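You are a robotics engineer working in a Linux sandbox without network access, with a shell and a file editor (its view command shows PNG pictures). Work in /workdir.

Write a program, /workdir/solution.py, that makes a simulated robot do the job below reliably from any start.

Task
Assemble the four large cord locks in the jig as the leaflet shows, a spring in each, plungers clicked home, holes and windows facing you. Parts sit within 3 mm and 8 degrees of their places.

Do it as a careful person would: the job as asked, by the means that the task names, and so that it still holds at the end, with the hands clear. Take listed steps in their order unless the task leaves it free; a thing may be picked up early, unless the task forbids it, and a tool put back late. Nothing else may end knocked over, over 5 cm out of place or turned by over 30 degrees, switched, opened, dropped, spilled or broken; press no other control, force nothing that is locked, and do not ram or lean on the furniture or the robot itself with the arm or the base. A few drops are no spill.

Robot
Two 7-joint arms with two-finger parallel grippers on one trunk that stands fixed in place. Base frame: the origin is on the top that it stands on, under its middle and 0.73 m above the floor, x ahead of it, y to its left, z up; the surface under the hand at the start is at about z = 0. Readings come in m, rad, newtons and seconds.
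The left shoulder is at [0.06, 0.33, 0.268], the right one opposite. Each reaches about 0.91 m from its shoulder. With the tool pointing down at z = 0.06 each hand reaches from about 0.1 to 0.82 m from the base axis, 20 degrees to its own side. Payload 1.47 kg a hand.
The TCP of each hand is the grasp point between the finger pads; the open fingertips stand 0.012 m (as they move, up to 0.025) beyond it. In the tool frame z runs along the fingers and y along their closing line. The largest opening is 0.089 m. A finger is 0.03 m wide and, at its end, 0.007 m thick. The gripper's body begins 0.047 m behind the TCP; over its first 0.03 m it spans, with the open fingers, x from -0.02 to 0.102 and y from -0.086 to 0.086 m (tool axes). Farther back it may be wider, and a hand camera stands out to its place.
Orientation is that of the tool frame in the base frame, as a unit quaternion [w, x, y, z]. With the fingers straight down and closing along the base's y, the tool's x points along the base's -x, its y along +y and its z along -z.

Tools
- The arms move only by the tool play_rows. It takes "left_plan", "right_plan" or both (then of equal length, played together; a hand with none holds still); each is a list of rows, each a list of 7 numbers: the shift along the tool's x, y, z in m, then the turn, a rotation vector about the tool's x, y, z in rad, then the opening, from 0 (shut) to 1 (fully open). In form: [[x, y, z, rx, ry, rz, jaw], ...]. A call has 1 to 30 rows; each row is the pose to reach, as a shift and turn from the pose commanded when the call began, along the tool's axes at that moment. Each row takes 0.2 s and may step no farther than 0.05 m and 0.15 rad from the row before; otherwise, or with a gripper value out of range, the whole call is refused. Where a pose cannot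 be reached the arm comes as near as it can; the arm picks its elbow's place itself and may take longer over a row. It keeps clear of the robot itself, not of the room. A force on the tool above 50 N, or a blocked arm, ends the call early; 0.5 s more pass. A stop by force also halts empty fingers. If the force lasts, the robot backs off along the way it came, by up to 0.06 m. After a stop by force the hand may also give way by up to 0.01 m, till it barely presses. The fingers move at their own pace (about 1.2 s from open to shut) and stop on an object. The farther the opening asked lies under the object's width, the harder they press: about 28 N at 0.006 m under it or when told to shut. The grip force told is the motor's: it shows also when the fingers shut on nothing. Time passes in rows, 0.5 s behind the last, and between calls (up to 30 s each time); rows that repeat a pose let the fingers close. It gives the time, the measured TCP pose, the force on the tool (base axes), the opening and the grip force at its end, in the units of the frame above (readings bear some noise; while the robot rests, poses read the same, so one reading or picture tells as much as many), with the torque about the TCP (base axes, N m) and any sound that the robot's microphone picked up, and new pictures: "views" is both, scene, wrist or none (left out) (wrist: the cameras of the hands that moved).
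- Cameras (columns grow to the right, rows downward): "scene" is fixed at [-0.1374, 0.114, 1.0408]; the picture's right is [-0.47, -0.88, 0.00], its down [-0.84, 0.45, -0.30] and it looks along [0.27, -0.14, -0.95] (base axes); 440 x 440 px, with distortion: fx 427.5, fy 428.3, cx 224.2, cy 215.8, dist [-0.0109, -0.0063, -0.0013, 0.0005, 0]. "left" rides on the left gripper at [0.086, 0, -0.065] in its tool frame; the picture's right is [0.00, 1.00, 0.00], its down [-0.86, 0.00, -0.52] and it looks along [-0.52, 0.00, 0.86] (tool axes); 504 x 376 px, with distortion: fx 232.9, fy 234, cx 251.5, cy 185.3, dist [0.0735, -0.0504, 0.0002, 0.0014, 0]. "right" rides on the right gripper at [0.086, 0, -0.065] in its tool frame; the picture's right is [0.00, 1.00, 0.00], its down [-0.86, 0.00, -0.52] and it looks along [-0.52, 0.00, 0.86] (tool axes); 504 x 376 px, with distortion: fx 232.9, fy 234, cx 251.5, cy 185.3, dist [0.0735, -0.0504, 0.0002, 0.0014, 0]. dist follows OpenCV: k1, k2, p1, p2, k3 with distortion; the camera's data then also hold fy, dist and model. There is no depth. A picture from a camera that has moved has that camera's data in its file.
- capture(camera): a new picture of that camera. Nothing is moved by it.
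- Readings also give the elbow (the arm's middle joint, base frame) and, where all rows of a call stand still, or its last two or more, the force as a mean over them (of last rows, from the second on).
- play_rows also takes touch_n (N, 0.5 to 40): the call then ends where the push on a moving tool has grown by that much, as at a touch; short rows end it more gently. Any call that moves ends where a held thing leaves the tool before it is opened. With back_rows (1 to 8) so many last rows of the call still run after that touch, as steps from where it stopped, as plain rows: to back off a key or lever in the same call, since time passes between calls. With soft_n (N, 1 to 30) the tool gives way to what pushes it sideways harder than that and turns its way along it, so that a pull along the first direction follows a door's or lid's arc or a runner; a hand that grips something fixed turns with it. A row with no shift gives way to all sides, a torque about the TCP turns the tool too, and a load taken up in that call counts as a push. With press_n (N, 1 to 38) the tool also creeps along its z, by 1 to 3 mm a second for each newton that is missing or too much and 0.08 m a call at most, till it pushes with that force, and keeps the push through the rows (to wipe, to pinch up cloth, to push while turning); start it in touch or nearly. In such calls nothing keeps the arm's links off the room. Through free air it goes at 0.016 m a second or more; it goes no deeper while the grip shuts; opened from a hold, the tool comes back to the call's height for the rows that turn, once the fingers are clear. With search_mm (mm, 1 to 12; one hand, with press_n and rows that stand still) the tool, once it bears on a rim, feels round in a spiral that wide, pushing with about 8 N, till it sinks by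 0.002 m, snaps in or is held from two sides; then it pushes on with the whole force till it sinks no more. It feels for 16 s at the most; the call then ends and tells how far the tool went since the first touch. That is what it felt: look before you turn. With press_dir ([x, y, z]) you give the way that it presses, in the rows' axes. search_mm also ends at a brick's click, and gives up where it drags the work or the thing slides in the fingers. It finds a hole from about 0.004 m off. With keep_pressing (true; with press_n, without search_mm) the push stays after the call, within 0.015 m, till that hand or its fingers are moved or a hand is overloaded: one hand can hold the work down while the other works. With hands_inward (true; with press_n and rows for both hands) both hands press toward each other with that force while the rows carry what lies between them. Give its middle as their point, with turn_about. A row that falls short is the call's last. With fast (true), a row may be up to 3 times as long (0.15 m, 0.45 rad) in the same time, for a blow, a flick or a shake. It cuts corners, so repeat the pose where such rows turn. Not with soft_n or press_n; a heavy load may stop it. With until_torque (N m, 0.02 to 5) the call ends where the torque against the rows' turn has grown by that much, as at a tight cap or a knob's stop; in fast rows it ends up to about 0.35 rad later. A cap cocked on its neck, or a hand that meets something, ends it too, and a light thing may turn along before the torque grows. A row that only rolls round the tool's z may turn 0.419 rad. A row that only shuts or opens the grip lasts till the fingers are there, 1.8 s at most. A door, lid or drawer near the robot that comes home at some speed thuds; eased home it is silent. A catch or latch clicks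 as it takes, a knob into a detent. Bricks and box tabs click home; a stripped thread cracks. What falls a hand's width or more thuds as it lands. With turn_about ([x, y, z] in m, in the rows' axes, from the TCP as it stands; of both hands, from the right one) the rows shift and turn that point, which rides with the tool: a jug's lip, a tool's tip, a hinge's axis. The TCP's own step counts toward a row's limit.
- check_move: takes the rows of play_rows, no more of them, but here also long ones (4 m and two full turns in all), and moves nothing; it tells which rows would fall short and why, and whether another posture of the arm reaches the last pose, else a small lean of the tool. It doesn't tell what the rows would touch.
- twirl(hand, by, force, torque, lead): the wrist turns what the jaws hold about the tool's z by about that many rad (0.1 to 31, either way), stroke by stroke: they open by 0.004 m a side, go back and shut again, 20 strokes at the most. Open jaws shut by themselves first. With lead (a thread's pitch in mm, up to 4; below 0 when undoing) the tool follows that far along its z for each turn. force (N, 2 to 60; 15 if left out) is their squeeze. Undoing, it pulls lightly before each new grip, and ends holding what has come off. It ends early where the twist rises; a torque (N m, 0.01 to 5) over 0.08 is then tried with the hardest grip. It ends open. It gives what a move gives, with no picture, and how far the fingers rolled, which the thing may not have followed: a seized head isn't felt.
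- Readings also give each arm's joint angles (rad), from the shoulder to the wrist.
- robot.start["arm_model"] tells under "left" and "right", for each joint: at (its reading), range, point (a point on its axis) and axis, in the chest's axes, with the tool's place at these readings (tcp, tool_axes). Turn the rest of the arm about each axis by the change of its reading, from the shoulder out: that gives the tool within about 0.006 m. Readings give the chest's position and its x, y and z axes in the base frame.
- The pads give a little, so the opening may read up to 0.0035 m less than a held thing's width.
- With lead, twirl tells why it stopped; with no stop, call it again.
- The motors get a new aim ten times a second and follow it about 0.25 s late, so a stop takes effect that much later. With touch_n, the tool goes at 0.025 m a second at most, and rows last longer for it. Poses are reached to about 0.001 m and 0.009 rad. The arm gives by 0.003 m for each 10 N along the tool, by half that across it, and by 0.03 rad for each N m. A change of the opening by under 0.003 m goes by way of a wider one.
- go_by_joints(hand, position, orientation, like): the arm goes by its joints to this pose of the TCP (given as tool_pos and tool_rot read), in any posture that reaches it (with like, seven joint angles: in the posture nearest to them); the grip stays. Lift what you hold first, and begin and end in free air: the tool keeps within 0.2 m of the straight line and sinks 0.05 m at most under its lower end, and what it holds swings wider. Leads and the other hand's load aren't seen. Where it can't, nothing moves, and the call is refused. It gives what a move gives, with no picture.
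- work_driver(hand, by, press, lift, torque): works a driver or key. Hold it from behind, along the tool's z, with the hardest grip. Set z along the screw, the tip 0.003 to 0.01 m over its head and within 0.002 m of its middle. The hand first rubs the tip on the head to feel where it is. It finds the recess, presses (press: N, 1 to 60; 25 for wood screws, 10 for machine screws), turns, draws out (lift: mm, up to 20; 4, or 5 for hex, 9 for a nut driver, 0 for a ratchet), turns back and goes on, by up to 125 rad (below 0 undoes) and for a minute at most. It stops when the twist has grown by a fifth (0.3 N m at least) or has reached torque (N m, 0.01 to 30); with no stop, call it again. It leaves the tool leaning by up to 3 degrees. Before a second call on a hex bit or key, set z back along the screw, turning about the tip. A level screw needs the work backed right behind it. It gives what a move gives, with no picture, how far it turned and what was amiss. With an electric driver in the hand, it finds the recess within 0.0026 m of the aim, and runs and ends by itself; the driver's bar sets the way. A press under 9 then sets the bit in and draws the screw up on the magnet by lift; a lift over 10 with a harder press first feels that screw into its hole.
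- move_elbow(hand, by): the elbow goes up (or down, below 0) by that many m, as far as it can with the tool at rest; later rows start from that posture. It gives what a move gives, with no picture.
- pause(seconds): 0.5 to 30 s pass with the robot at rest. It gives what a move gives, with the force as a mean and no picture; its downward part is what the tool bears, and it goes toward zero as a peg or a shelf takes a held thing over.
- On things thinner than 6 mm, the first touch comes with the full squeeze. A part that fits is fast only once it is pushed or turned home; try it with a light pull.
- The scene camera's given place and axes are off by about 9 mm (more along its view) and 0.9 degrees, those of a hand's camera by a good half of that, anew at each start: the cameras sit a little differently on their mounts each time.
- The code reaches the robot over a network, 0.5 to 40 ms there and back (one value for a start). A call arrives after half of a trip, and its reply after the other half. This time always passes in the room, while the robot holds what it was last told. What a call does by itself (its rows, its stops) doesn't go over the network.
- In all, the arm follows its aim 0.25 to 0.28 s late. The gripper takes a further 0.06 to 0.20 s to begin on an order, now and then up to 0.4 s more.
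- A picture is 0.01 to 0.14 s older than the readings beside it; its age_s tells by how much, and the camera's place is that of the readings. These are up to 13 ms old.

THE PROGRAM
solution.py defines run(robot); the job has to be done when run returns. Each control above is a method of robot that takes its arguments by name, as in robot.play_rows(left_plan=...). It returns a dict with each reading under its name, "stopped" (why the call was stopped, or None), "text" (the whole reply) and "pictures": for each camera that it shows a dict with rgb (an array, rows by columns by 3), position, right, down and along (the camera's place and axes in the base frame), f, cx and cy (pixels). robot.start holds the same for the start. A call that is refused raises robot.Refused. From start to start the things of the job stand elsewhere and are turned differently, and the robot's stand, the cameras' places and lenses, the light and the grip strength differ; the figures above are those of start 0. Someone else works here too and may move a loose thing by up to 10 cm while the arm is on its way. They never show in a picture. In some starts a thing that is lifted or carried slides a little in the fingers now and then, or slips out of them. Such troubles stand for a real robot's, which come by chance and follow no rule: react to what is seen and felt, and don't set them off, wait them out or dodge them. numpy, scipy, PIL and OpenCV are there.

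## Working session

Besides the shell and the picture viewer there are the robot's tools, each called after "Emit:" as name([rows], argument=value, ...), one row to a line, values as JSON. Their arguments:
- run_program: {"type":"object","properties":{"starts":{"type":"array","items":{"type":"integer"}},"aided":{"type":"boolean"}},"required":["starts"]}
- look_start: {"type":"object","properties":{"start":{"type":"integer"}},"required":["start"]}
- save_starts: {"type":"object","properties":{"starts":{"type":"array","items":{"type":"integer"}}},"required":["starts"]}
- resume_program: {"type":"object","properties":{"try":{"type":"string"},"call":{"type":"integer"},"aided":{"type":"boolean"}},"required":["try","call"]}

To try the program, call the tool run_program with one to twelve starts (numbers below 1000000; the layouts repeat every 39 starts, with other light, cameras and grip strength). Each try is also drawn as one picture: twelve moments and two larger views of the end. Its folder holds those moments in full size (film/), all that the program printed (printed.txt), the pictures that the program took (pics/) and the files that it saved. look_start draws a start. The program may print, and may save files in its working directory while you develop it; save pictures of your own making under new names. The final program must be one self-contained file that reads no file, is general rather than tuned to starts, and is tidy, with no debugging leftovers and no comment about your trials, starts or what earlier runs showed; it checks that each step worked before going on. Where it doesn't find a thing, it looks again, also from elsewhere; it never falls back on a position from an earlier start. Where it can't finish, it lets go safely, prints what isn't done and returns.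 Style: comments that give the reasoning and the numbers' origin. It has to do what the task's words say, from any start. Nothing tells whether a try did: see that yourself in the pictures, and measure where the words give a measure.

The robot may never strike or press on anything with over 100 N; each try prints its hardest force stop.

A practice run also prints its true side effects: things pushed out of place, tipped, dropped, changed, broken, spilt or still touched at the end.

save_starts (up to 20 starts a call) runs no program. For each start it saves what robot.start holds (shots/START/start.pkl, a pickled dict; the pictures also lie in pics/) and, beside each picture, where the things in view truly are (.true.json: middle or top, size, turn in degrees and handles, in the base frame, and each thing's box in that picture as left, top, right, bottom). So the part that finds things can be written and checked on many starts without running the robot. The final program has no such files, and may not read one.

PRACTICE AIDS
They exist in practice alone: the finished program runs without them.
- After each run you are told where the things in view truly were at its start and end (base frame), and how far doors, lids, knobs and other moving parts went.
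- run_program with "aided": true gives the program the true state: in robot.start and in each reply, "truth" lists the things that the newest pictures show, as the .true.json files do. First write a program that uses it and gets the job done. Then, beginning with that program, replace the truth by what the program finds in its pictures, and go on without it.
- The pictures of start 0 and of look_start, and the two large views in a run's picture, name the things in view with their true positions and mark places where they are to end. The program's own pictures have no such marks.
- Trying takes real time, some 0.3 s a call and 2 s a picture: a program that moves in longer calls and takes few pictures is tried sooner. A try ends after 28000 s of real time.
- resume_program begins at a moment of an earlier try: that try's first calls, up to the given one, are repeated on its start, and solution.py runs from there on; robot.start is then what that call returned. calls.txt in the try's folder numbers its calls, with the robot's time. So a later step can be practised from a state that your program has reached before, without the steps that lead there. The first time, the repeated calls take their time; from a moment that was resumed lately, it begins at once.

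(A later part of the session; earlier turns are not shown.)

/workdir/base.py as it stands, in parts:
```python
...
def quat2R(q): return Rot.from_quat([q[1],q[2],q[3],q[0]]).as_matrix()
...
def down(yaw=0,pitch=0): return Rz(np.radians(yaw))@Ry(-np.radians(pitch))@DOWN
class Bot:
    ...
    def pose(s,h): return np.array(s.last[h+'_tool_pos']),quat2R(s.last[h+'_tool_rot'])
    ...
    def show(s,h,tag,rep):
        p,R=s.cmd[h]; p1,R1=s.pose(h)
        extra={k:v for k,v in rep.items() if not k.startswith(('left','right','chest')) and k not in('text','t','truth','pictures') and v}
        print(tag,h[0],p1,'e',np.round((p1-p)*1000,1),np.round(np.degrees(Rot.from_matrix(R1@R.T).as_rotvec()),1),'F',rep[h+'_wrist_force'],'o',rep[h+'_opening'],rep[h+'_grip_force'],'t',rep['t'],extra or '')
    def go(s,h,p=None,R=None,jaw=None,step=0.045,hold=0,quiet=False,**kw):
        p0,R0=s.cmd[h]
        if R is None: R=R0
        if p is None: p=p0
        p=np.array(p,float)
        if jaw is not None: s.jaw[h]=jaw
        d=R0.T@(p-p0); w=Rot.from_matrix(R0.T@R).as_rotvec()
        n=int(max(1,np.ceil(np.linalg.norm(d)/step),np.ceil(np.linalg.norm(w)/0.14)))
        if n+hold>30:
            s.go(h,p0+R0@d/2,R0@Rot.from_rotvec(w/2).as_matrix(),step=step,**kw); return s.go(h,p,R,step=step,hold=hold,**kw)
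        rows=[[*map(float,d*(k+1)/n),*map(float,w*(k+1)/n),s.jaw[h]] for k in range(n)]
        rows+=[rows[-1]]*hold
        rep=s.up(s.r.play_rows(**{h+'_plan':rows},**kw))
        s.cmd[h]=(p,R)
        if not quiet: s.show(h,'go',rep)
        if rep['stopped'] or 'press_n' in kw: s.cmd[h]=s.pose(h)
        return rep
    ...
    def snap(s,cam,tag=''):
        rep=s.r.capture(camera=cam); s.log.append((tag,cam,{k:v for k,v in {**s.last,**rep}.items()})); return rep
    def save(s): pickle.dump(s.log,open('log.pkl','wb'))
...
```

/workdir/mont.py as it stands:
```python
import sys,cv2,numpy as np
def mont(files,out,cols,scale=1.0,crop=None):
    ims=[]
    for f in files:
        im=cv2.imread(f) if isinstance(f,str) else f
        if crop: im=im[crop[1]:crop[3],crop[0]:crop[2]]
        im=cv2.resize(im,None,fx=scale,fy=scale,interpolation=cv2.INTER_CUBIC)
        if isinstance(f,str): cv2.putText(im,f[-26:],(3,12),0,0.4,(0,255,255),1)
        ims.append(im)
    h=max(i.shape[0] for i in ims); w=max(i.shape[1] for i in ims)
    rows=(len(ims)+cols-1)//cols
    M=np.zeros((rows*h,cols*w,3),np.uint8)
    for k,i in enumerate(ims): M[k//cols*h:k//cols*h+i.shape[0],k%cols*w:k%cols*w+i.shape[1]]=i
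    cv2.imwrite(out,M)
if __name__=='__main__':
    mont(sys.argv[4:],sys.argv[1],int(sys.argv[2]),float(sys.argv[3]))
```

View /workdir/v/a.png

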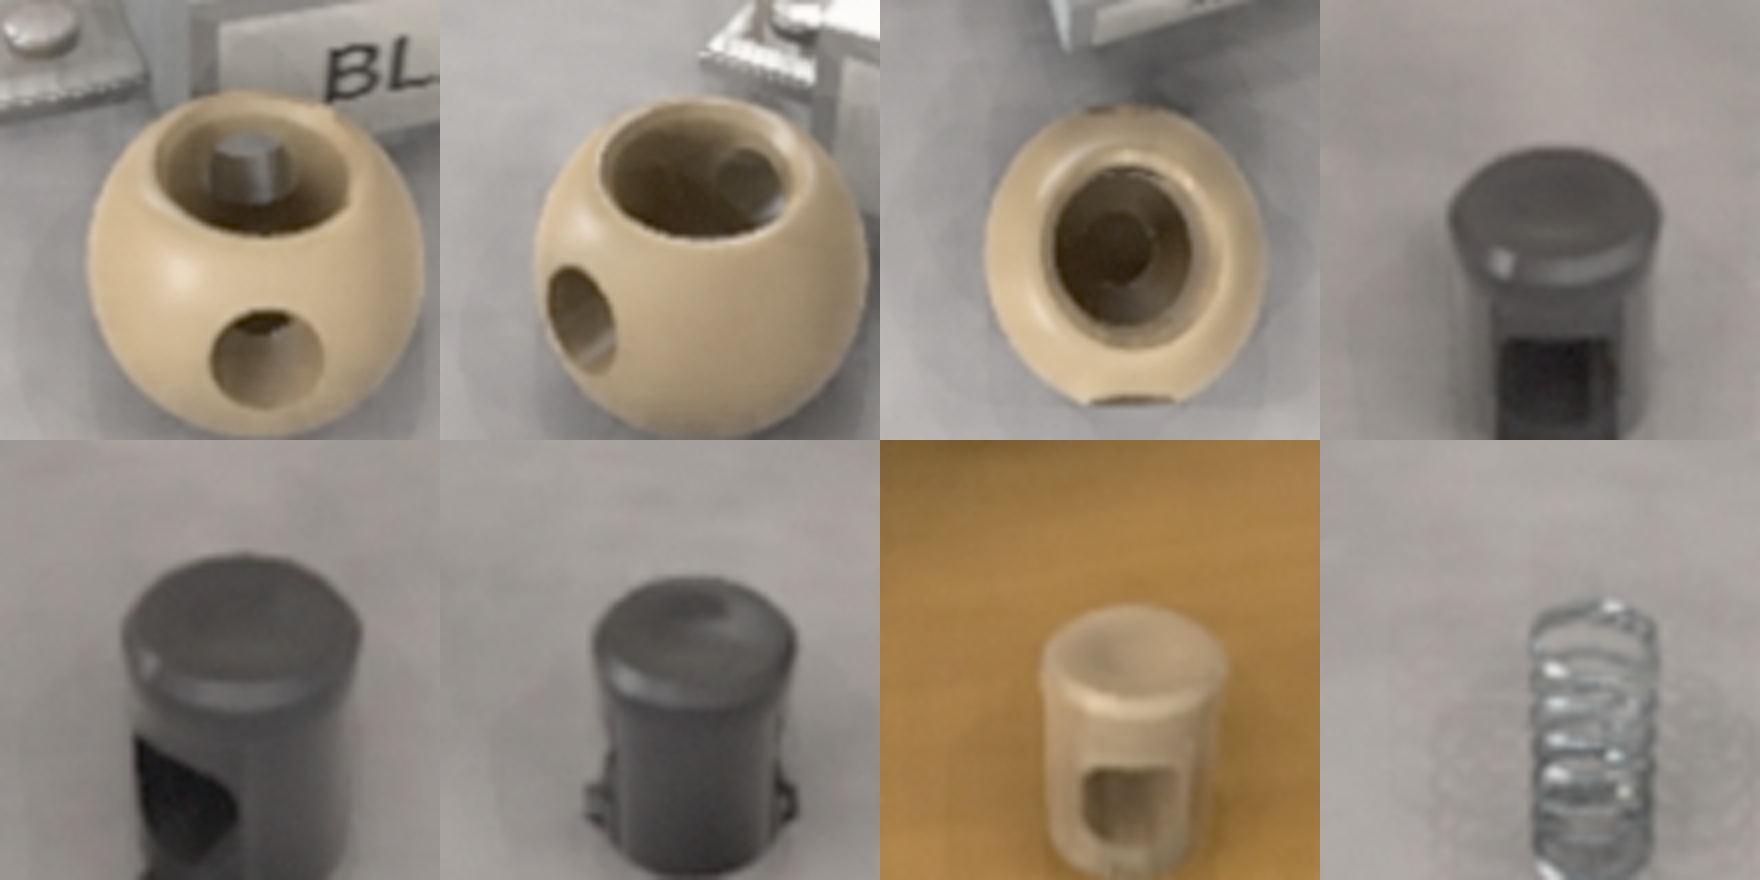

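```bash
cd /workdir
cat > off.py <<'E'
from base import *
from mont import mont
from scipy.optimize import least_squares
from scipy import ndimage as ndi
M0=np.array([[0,1,0],[-0.8562,0,-0.5167],[-0.5167,0,0.8562]]).T
class V:
    def __init__(s,r,c,cal=np.zeros(6)):
        s.p=r['pictures'][c]; s.rgb=s.p['rgb']; s.tp=np.array(r[c+'_tool_pos']); s.tR=quat2R(r[c+'_tool_rot'])
        s.K=np.array([[s.p['f'],0,s.p['cx']],[0,s.p['fy'],s.p['cy']],[0,0,1]]); s.d=np.array(s.p['dist'],float); s.set(cal)
    def set(s,cal):
        R=np.array([s.p['right'],s.p['down'],s.p['along']]).T
        u,_,vt=np.linalg.svd(R); R=u@vt
        s.C=s.p['position']+R@cal[:3]; s.R=R@Rot.from_rotvec(cal[3:]).as_matrix()
    def proj(s,X):
        q=(np.asarray(X,float)-s.C)@s.R; x=q[...,0]/q[...,2]; y=q[...,1]/q[...,2]; r2=x*x+y*y; k1,k2,p1,p2,k3=s.d
        g=1+k1*r2+k2*r2*r2
        return np.stack([s.K[0,0]*(x*g+2*p1*x*y+p2*(r2+2*x*x))+s.K[0,2],s.K[1,1]*(y*g+p1*(r2+2*y*y)+2*p2*x*y)+s.K[1,2]],-1)
    def ray(s,uv):
        n=cv2.undistortPoints(np.asarray(uv,float).reshape(-1,1,2),s.K,s.d).reshape(-1,2)
        return np.c_[n,np.ones(len(n))]@s.R.T
    def onz(s,uv,z):
        d=s.ray(uv); return s.C+d*((z-s.C[2])/d[:,2])[:,None]
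    def samp(s,X):
        uv=s.proj(X).astype('f4'); return cv2.remap(s.rgb,uv[...,0],uv[...,1],cv2.INTER_CUBIC)
    def ortho(s,c,z,wx,wy,res):
        x=c[0]-np.arange(-wx,wx,res); y=c[1]-np.arange(-wy,wy,res)
        X=np.stack(np.broadcast_arrays(x[:,None],y[None],z),-1); return s.samp(X)
E
cat > t1.py <<'E'
from off import *
L=pickle.load(open('runs/005_start0/log.pkl','rb'))+pickle.load(open('runs/004_start0/log.pkl','rb'))
Vs=[V(r,c) for t,c,r in L]
for v in Vs[:3]: print(v.tR.T@(v.C-v.tp), (v.tR.T@v.R).T.round(4).tolist())
obs=[]
for v in Vs:
    im=v.rgb.astype(float); y=(im[...,1]-im[...,2])/(im[...,1]+10); m=(y>0.45)&(im[...,1]>0.78*im[...,0])
    lab,n=ndi.label(m); 
    if n==0: continue
    k=np.argmax(np.bincount(lab.ravel())[1:])+1; m=lab==k; f=ndi.binary_fill_holes(m)
    g=im[...,1]; med=np.median(g[m]); dark=ndi.binary_erosion(f,iterations=2)&(g<0.7*med); hl,hn=ndi.label(dark)
    c=[ndi.center_of_mass(hl==i+1)[::-1] for i in range(hn) if (hl==i+1).sum()>8]
    if len(c)==4:
        P=v.onz(c,0.012); o=np.argsort(P[:,1]); obs.append((v,np.array(c)[o])); print(P[o][:,:2].round(4).ravel())
def res(x):
    P=np.array([[x[6],x[7]+x[8]*(i-1.5),0.012] for i in range(4)]); out=[]
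    for v,c in obs:
        v.set(x[:6]); out.append((v.proj(P)-c).ravel())
    return np.concatenate(out)
s=least_squares(res,[0,0,0,0,0,0,.36,.07,.034],x_scale=1e-3); print(s.x,np.std(s.fun))
for v in Vs: v.set(s.x[:6])
np.save('cal0.npy',s.x[:6])
mont([Vs[i].ortho([0.31,0.07],0.024,0.075,0.125,0.0003)[...,::-1] for i in(0,2,4,5)],'v/a.png',2)
E
python3 t1.py
```

```text
[ 0.0855 -0.0002 -0.0648] [[-0.0002, 1.0, -0.001], [-0.8562, -0.0007, -0.5166], [-0.5166, 0.0007, 0.8562]]
[ 0.0854  0.0006 -0.0646] [[-0.0007, 1.0, 0.001], [-0.8566, -0.0001, -0.5161], [-0.5161, -0.0012, 0.8566]]
[ 0.086   0.0008 -0.0648] [[0.0014, 1.0, 0.0007], [-0.8562, 0.0015, -0.5166], [-0.5166, 0.0001, 0.8562]]
[0.3553 0.0259 0.3552 0.0602 0.3555 0.0937 0.3556 0.1277]
[0.3528 0.0173 0.3528 0.0514 0.3526 0.0857 0.3528 0.1204]
[ 0.3446 -0.0105  0.3517  0.0048  0.3321  0.0069  0.3517  0.0358]
[0.3543 0.0167 0.3542 0.0511 0.3541 0.086  0.3544 0.121 ]
[0.3565 0.0161 0.3566 0.0507 0.3565 0.0853 0.34   0.086 ]
[0.3587 0.0214 0.3586 0.0556 0.3584 0.0896 0.3584 0.124 ]
[0.3583 0.0122 0.3583 0.0464 0.3581 0.0809 0.358  0.1152]
[0.3502 0.0179 0.3327 0.0478 0.3503 0.0517 0.332  0.1131]
[0.3449 0.0404 0.3228 0.0599 0.3449 0.0742 0.345  0.1083]
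[0.3327 0.0198 0.3507 0.0419 0.3327 0.0601 0.3508 0.0748]
[0.3535 0.0448 0.3533 0.0789 0.3376 0.1065 0.3533 0.1129]
[0.3535 0.045  0.3534 0.0791 0.3377 0.0892 0.3535 0.1134]
[0.353  0.0114 0.3533 0.0449 0.3533 0.0791 0.3531 0.113 ]
[ 0.0266  0.0142 -0.0141 -0.0311 -0.1061  0.0066  0.3726  0.0706  0.0275] 19.637895853483013
```

View /workdir/v/a.png

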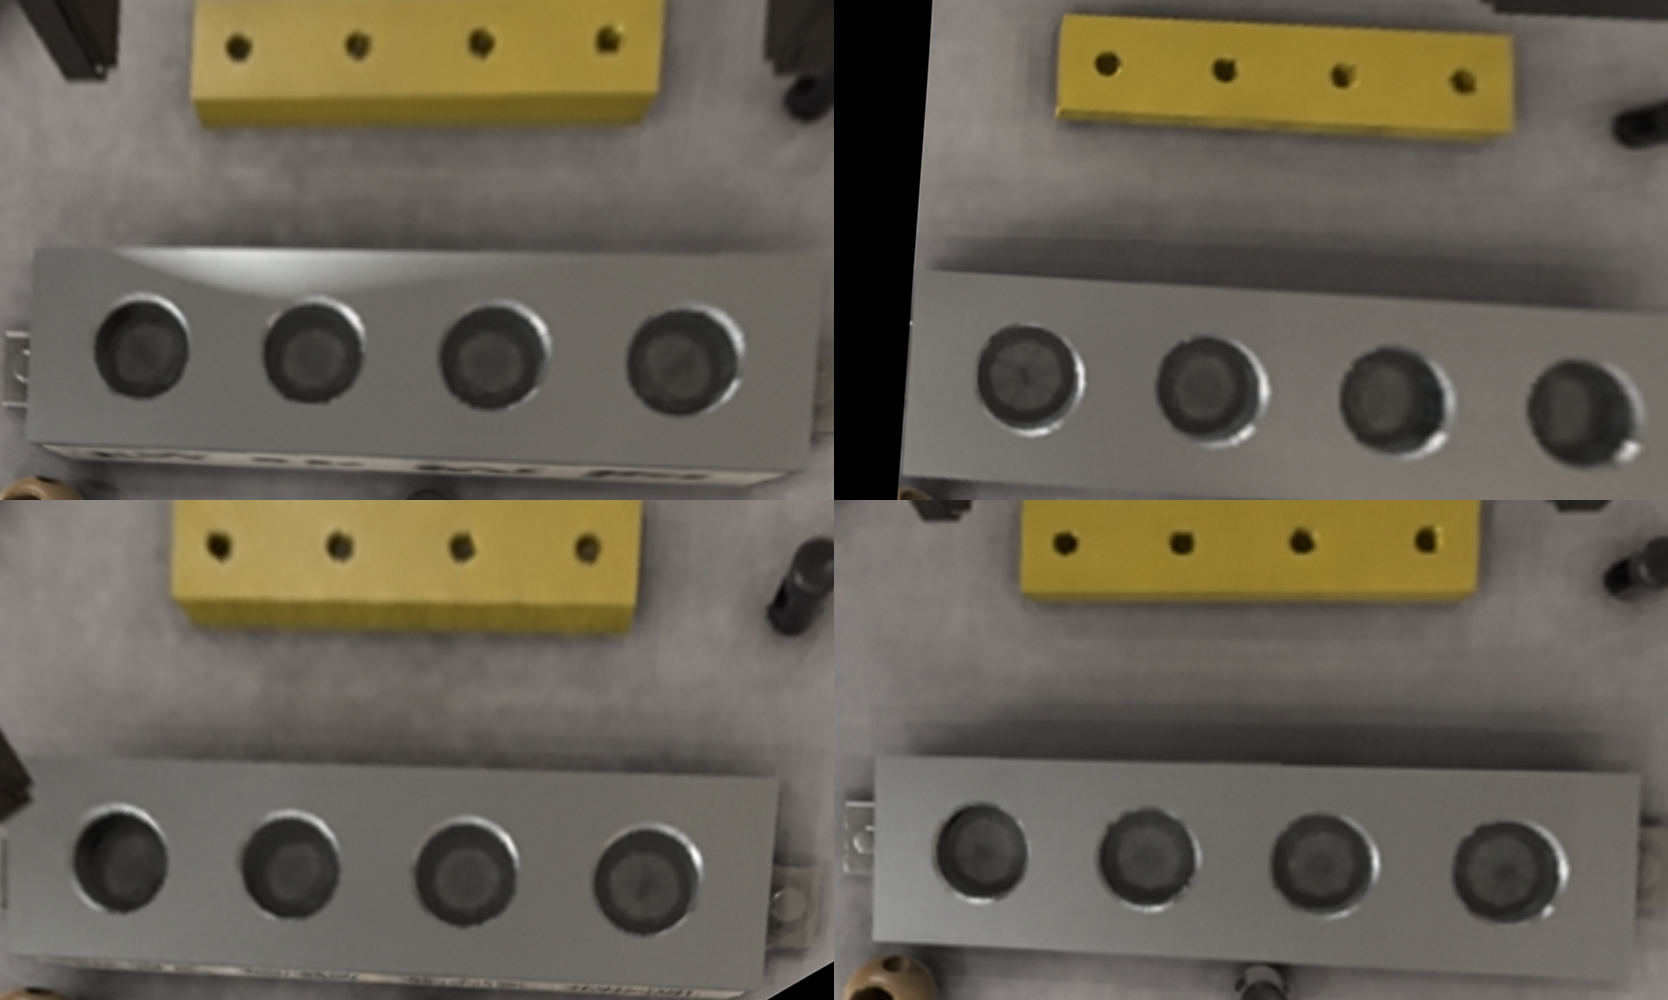

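```bash
cd /workdir; python3 - <<'E'
s=open('t1.py').read()
s=s.replace("o=np.argsort(P[:,1]); obs.append((v,np.array(c)[o])); print(P[o][:,:2].round(4).ravel())","o=np.argsort(P[:,1])\n        if np.ptp(P[:,0])<0.002: obs.append((v,np.array(c)[o]))")
s=s.replace("for v in Vs[:3]: print(v.tR.T@(v.C-v.tp), (v.tR.T@v.R).T.round(4).tolist())","print(np.array([v.tR.T@(v.C-v.tp) for v in Vs]).T*1000)")
s+="\nprint(s.fun.reshape(-1,8).round(1))\n"
open('t1.py','w').write(s)
E
python3 t1.py
```

```text
[[ 85.5408  85.4429  85.9854  86.7502  85.5238  85.6711  85.2164  85.3613  85.8187  85.3784  86.1475  85.6598  85.4145  85.5341  85.4636  85.4     85.4438  85.4696  85.243   85.4356  85.4593
   85.7127  85.3496  85.5303  85.2008  86.0024  85.2294  85.5578  85.571   85.4298  85.3     85.2     85.3     85.7     85.2     85.3296]
 [ -0.2127   0.6269   0.8076   0.7042  -0.9504  -0.2468  -0.3811  -0.1274  -0.6503   0.0068   0.6593   0.578   -0.3973   0.0493  -0.2148  -0.5     -0.3946  -0.493   -0.7396  -0.3785  -0.1
   -0.7582   0.      -0.272   -0.3296  -0.7596  -0.0706  -0.5001  -0.429   -0.8298  -0.4     -0.5     -0.5     -0.4     -0.3     -0.2   ]
 [-64.8437 -64.6406 -64.7515 -64.6585 -64.6629 -64.6811 -64.5504 -64.3007 -64.4744 -65.0098 -64.6281 -64.337  -64.4278 -64.6545 -64.6163 -64.9    -64.304  -64.053  -64.3936 -64.6951 -64.6587
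  -64.8129 -64.4402 -64.7295 -64.9    -64.3723 -64.6299 -64.4576 -64.5705 -64.8277 -64.6    -64.8    -65.2    -64.7    -65.     -64.7295]]
[ 0.002   0.0057 -0.0072 -0.0046 -0.0024  0.0017  0.3606  0.0699  0.0359] 0.31674131062037897
[[ 0.3 -0.1  0.3  0.3 -0.1 -0.2 -0.2 -0.2]
 [-0.4  0.  -0.1  0.  -0.   0.2 -0.2 -0.2]
 [-0.2  0.4  0.1  0.4  0.2  0.4  0.1  0.1]
 [-0.1  0.1 -0.1  0.2  0.1  0.3 -0.2  0.1]
 [ 0.8 -0.1  0.9 -0.2  0.5 -0.1  0.4 -0.1]
 [-0.7  0.1 -0.2 -0.3 -0.5 -0.4 -0.6 -0.2]]
```

View /workdir/v/a.png

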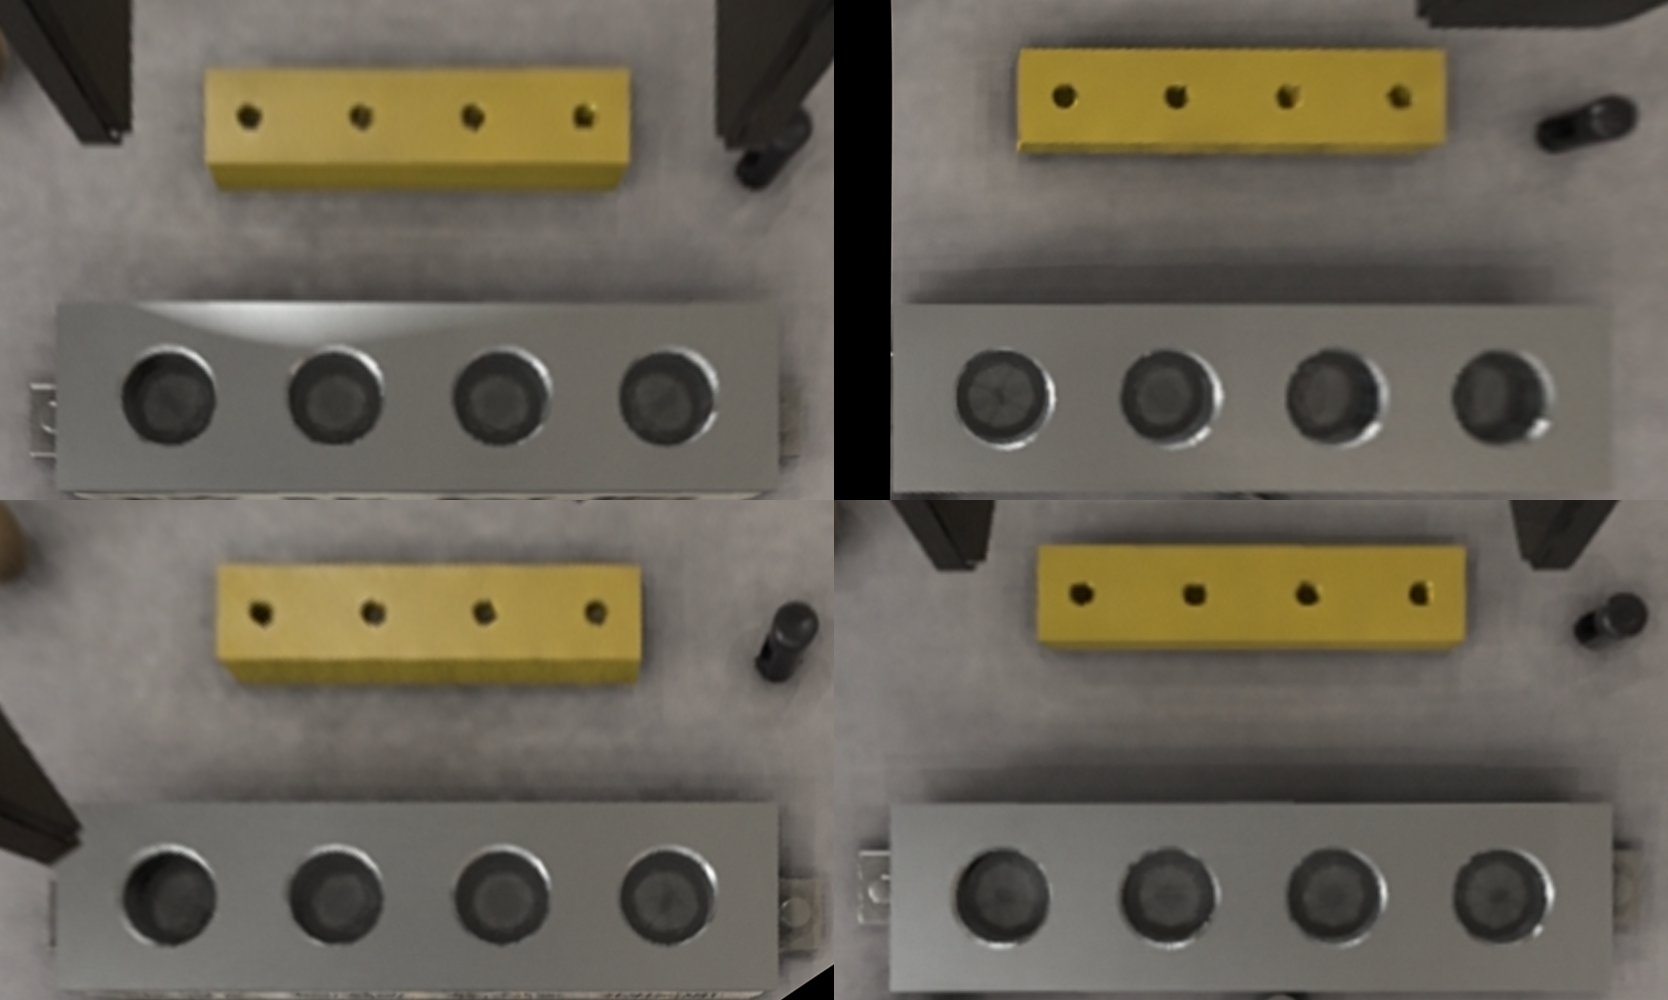

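```bash
cd /workdir
cat >> off.py <<'E'
def virt(v,c,half,n=600,gamma=0.6):
    c=np.array(c,float); w=c-v.C; w/=np.linalg.norm(w); r=np.cross(w,[0,0,1.]); r/=np.linalg.norm(r); u=np.cross(r,w)
    g=np.linspace(-half,half,n); X=c+g[None,:,None]*r-g[:,None,None]*u
    im=(255*(v.samp(X)/255.)**gamma).astype('uint8')[...,::-1].copy()
    def draw(P,col=(0,0,255)):
        d=P-v.C; d=d*(((c-v.C)@w)/(d@w))[:,None]+v.C-c
        for a,b in zip((d@r/half+1)*(n-1)/2,(1-d@u/half)*(n-1)/2): cv2.circle(im,(int(round(a)),int(round(b))),1,col,-1)
    return im,draw
def circ(c,r,a=(1,0,0),b=(0,1,0),n=40):
    t=np.linspace(0,2*np.pi,n,endpoint=False)[:,None]; return np.array(c)+r*(np.cos(t)*np.array(a)+np.sin(t)*np.array(b))
def sil(v,c,r):
    w=np.array(c)-v.C; D=np.linalg.norm(w); w/=D; a=np.cross(w,[0,0,1.]); a/=np.linalg.norm(a); b=np.cross(a,w)
    return circ(c-w*r*r/D,r*np.sqrt(1-r*r/D/D),a,b,60)
E
cat > t2.py <<'E'
from off import *
L=pickle.load(open('runs/005_start0/log.pkl','rb'))+pickle.load(open('runs/004_start0/log.pkl','rb'))
cal=np.load('cal0.npy'); Vs=[V(r,c,cal) for t,c,r in L]
I=[]
for k in(7,8,9):
    v=Vs[k]; c=np.array([0.2153,0.1792,0]); im,dr=virt(v,c+[0,0,.011],0.018)
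    dr(sil(v,c+[0,0,.011],0.014)); dr(circ(c+[0,0,.022],0.0085),(0,255,0)); a=np.radians(164); n=np.array([np.cos(a),np.sin(a),0]); t=np.cross(n,[0,0,1])
    dr(circ(c+[0,0,.012]+n*0.0134,0.004,t,(0,0,1)),(255,0,0)); I.append(im)
for k in(10,11,12):
    v=Vs[k]; c=np.array([0.351,-0.046,0]); im,dr=virt(v,c+[0,0,.01],0.018)
    dr(circ(c+[0,0,.018],0.007)); dr(circ(c,0.007),(0,255,0)); a=np.radians(96); n=np.array([np.cos(a),np.sin(a),0]); t=np.cross(n,[0,0,1])
    dr(np.array([c+n*0.0058+t*s+[0,0,z] for s in(-.004,0,.004) for z in np.arange(0,.019,.002)]),(255,0,0)); I.append(im)
mont(I,'v/a.png',3)
E
python3 t2.py
```

```text
(no output)
```

View /workdir/v/a.png

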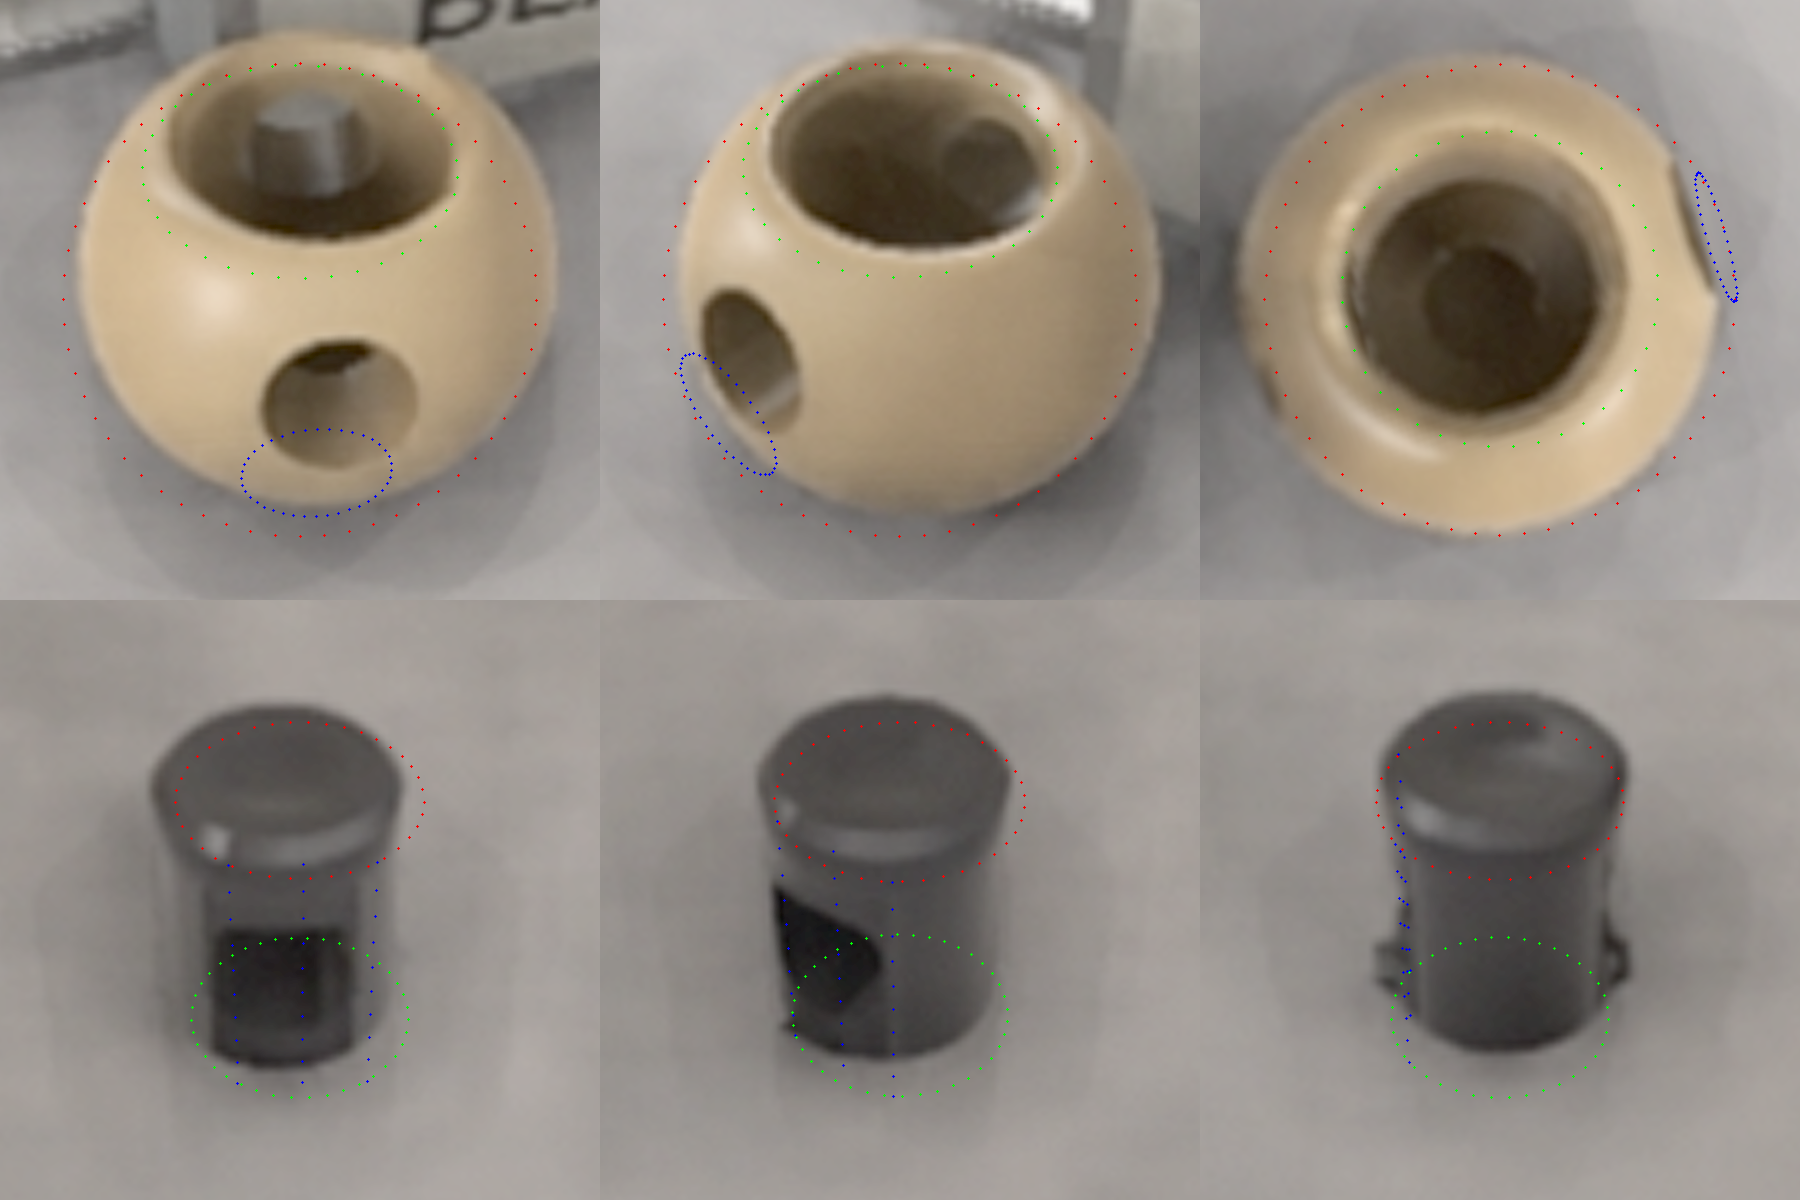

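```bash
cd /workdir; python3 - <<'E'
s=open('base.py').read()
s=s.replace("""extra={k:v for k,v in rep.items() if not k.startswith(('left','right','chest')) and k not in('text','t','truth','pictures') and v}""","""extra={k:(v[:60] if k=='stopped' else v) for k,v in rep.items() if not k.startswith(('left','right','chest','stopped in','stops so')) and k not in('text','t','truth','pictures') and v}""")
s=s.replace("""d*(k+1)/n),*map(float,w*(k+1)/n),s.jaw[h]] for k in range(n)]""","""d*f),*map(float,w*f),s.jaw[h]] for f in fr]""")
s=s.replace("""        rows=[[""","""        fr=[(k+1)/n for k in range(n)]
        if ease and n<24: fr=fr[:-1]+[1-q/n for q in(0.45,0.18,0.06,0.015,0)]
        rows=[[""")
s=s.replace("quiet=False,","quiet=False,ease=False,")
s+='''    def fine(s,h,p,R=None,tol=0.0003,n=4,**kw):
        p=np.array(p,float); s.go(h,p,R,ease=True,quiet=True,**kw); E=[]
        for k in range(n+1):
            e=s.pose(h)[0]-p; E.append(np.round(e*1000,1).tolist())
            if np.abs(e).max()<=tol or k==n: break
            s.go(h,s.cmd[h][0]-e,quiet=True,hold=1)
        print('fine',p,E,np.round(np.degrees(Rot.from_matrix(s.pose(h)[1]@s.cmd[h][1].T).as_rotvec()),1))
    def tr(s,rep,near,name='lock '):
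        for t in rep.get('truth',[]):
            if name in t['name'] and np.linalg.norm(np.subtract(t['centre'][:2],near[:2]))<0.03: print('   T',t['name'],t['centre'],t['yaw'],t['tilt'],t['foot_top_z'])
'''
open('base.py','w').write(s)
E
cat > ex.py <<'E'
TIP=0.0245
def run(robot):
    b=Bot(robot)
    h='right'; O=0.0888
    N=[0.266,0.095]
    b.go(h,[0.25,0.1,0.15],down(0),jaw=0.037/O)
    S=[0.215,0.179]
    b.fine(h,S+[0.07],down(-16))
    b.snap(h,'pre')
    b.fine(h,S+[TIP+0.009])
    b.snap(h,'at')
    b.go(h,jaw=0.024/O,hold=4)
    b.go(h,S+[0.08],ease=True); b.tr(b.snap(h,'held'),S)
    b.fine(h,N+[0.07],down(0)); b.tr(b.snap(h,'held'),N)
    b.go(h,b.cmd[h][0]-[0,0,0.035],step=0.002,touch_n=3); b.tr(b.snap(h,'in'),N)
    b.go(h,jaw=0.034/O,hold=3); b.tr(b.snap(h,'rel'),N)
    b.go(h,N+[0.08],ease=True); b.tr(b.snap(h,'rel'),N)
    P=[0.212,-0.13]
    b.go(h,P+[0.08],down(0),jaw=0.02/O)
    b.fine(h,P+[TIP+0.008]); b.snap(h,'at')
    b.go(h,jaw=0.005/O,hold=4); b.tr(b.snap(h,'grip'),P)
    b.go(h,P+[0.09],ease=True); b.tr(b.snap(h,'held'),P)
    b.go(h,N+[0.09]); b.fine(h,N+[0.075]); b.tr(b.snap(h,'held'),N)
    b.go(h,b.cmd[h][0]-[0,0,0.025],step=0.002,touch_n=2); b.tr(b.snap(h,'in'),N)
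    b.go(h,jaw=0.012/O,hold=3); b.tr(b.snap(h,'rel'),N)
    b.go(h,N+[0.09],ease=True)
    b.go(h,[N[0]+0.086,N[1],0.07],ease=True); b.tr(b.snap(h,'top'),N)
    P=[0.351,-0.046]
    b.go(h,P+[0.09],down(-84),jaw=0.024/O)
    b.fine(h,P+[TIP+0.012]); b.snap(h,'at')
    b.go(h,jaw=0.010/O,hold=4); b.tr(b.snap(h,'grip'),P)
    b.go(h,P+[0.1],ease=True); b.tr(b.snap(h,'held'),P)
    b.go(h,N+[0.1],down(0)); b.fine(h,N+[0.08]); b.tr(b.snap(h,'held'),N)
    for k in range(16):
        r=b.go(h,b.cmd[h][0]-[0,0,0.0015],hold=2)
        if r['right_wrist_force'][2]>20: break
    b.tr(b.snap(h,'in'),N)
    b.go(h,jaw=0.02/O,hold=3); b.tr(b.snap(h,'rel'),N)
    b.go(h,N+[0.09],ease=True);b.tr(b.snap(h,'rel'),N)
    b.go(h,N+[0.078],jaw=0,hold=4)
    for k in range(20):
        r=b.go(h,b.cmd[h][0]-[0,0,0.0015],hold=2)
        if r['right_wrist_force'][2]>25: break
    b.go(h,N+[0.08],jaw=0,ease=True);b.go(h,jaw=0.5,hold=3);b.tr(b.snap(h,'rel'),N)
    b.save()
E
cat base.py ex.py > solution.py
```

```text
(no output)
```

Emit:
run_program(starts=[0], aided=true)

```text
start 0: the program ran to its end; ended at 112 s after 102 calls; force stops 0; side effects: none; picture: runs/006_start0/film.png
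truly, at the start (base frame, m): large lock shell middle [0.104, 0.074, 0.011], turned 163.0 degrees; large lock shell middle [0.387, 0.218, 0.011], turned 64.0 degrees; large lock shell middle [0.123, 0.195, 0.011], turned 102.0 degrees; large lock shell middle [0.215, 0.179, 0.011], turned -106.0 degrees; lock spring middle [0.212, -0.13, 0.007], turned 121.0 degrees; large lock plunger middle [0.351, -0.046, 0.01], turned 6.0 degrees; large lock plunger middle [0.128, -0.235, 0.01], turned -15.0 degrees; large lock plunger middle [0.222, 0.06, 0.01], turned -4.0 degrees; large lock plunger middle [0.467, -0.182, 0.01], turned 71.0 degrees; stock carton middle [0.585, 0.353, 0.147], turned -85.0 degrees; stock carton middle [0.585, 0.347, 0.105], turned -89.0 degrees; stock carton middle [0.585, 0.353, 0.063], turned -93.0 degrees; cord lock leaflet middle [0.55, 0.067, 0.133], turned -88.0 degrees; spring block middle [0.36, 0.07, 0.006], turned -90.0 degrees; stock carton middle [0.585, 0.347, 0.021], turned -88.0 degrees; cord spool middle [0.575, -0.2, 0.038], turned -160.0 degrees
truly, at the end (base frame, m): large lock shell middle [0.104, 0.074, 0.011], turned 163.0 degrees; lock spring middle [0.202, 0.089, 0.007], turned -134.0 degrees; large lock shell middle [0.387, 0.218, 0.011], turned 64.0 degrees; large lock shell middle [0.123, 0.195, 0.011], turned 102.0 degrees; large lock shell middle [0.265, 0.095, 0.026], turned -90.0 degrees; large lock plunger middle [0.265, 0.095, 0.037], turned 90.0 degrees; large lock plunger middle [0.128, -0.235, 0.01], turned -15.0 degrees; large lock plunger middle [0.222, 0.06, 0.01], turned -4.0 degrees; large lock plunger middle [0.467, -0.182, 0.01], turned 71.0 degrees; spring block middle [0.36, 0.07, 0.006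], turned -90.0 degrees; stock carton middle [0.585, 0.353, 0.147], turned -85.0 degrees; stock carton middle [0.585, 0.347, 0.105], turned -89.0 degrees; stock carton middle [0.585, 0.353, 0.063], turned -93.0 degrees; cord lock leaflet middle [0.55, 0.067, 0.133], turned -88.0 degrees; stock carton middle [0.585, 0.347, 0.021], turned -88.0 degrees; green buckle body middle [0.213, -0.317, 0.006], turned -95.0 degrees
F [-1.0, -2.0, 14.8] o 0.0145 15.6 t 86.1 
   T large lock shell [0.265, 0.096, 0.026] -90.0 1 [0.014, 0.037]
   T large lock plunger [0.265, 0.096, 0.036] 90.0 2 [0.027, 0.046]
go r [0.2664 0.0962 0.0642] e [1.9 1.6 8. ] [ 0.1 -0.1  0.2] F [0.0, 0.5, -0.1] o 0.0204 0.0 t 88.6 
   T large lock shell [0.265, 0.096, 0.026] -90.0 0 [0.015, 0.037]
   T large lock plunger [0.265, 0.096, 0.037] 90.0 0 [0.027, 0.046]
go r [0.2668 0.0963 0.0896] e [ 0.8  1.3 -0.4] [-0.2  0.1  0.2] F [0.2, 0.0, -0.5] o 0.0204 0.2 t 90.2 
   T large lock shell [0.265, 0.096, 0.026] -90.0 0 [0.015, 0.037]
   T large lock plunger [0.265, 0.096, 0.037] 90.0 0 [0.027, 0.046]
go r [0.2665 0.0961 0.0771] e [ 0.5  1.1 -0.9] [-0.2  0.1  0.2] F [0.3, -0.1, -0.1] o 0.0 21.4 t 91.8 
go r [0.2665 0.0958 0.0762] e [ 0.5  0.8 -0.3] [-0.2  0.1  0.2] F [0.1, 1.1, 0.2] o 0.0 21.2 t 92.9 
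go r [0.2667 0.0959 0.075 ] e [0.7 0.9 0. ] [-0.2  0.1  0.2] F [-0.2, 0.0, 0.7] o 0.0 20.6 t 94.0 
go r [0.2679 0.0965 0.0731] e [ 1.9  1.5 -0.4] [-0.2  0.1  0.2] F [0.7, 0.2, -0.5] o 0.0 21.2 t 95.2 
go r [0.2666 0.096  0.0721] e [0.6 1.  0.1] [-0.2  0.1  0.2] F [0.3, 0.4, 0.9] o 0.0 21.4 t 96.3 
go r [0.2666 0.096  0.0707] e [0.6 1.  0.2] [-0.2  0.1  0.2] F [0.2, 0.9, 0.3] o 0.0 22.3 t 97.5 
go r [0.2666 0.096  0.0705] e [0.6 1.  1.5] [-0.1  0.   0.2] F [0.8, -0.1, 3.7] o 0.0 22.5 t 98.6 
go r [0.267  0.0968 0.0702] e [1.  1.8 2.7] [-0.1  0.   0.2] F [-0.1, -0.6, 7.9] o 0.0 21.9 t 99.8 
go r [0.267  0.0973 0.0702] e [1.  2.3 4.2] [-0.1 -0.1  0.2] F [0.0, -1.9, 9.3] o 0.0 22.1 t 100.9 
go r [0.2672 0.0976 0.07  ] e [1.2 2.6 5.5] [-0.1  0.   0.2] F [-0.9, -3.5, 11.8] o 0.0 21.8 t 102.0 
go r [0.2676 0.0983 0.0702] e [1.6 3.3 7.2] [-0.1  0.   0.2] F [-2.2, -4.8, 16.9] o 0.0 22.2 t 103.2 
go r [0.2678 0.0982 0.0701] e [1.8 3.2 8.6] [0.  0.1 0.3] F [-4.5, -5.4, 20.2] o 0.0 21.7 t 104.3 
go r [0.2679 0.0984 0.0701] e [ 1.9  3.4 10.1] [0.  0.1 0.3] F [-3.8, -6.2, 23.2] o 0.0 22.5 t 105.5 
go r [0.2679 0.0985 0.0701] e [ 1.9  3.5 11.6] [0.  0.1 0.3] F [-4.0, -5.2, 23.3] o 0.0 22.0 t 106.6 
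go r [0.2679 0.0986 0.0701] e [ 1.9  3.6 13.1] [0.1 0.  0.3] F [-4.7, -5.8, 25.6] o 0.0 21.8 t 107.8 
go r [0.2666 0.0956 0.0803] e [0.6 0.6 0.3] [-0.2  0.1  0.2] F [-0.2, 0.3, -0.6] o 0.0 20.9 t 109.3 
go r [0.2666 0.0955 0.08  ] e [0.6 0.5 0. ] [-0.2  0.1  0.2] F [-0.2, 0.3, 0.3] o 0.0448 0.0 t 111.5 
   T large lock shell [0.265, 0.095, 0.026] -90.0 0 [0.015, 0.037]
   T large lock plunger [0.265, 0.095, 0.037] 90.0 0 [0.027, 0.046]
```

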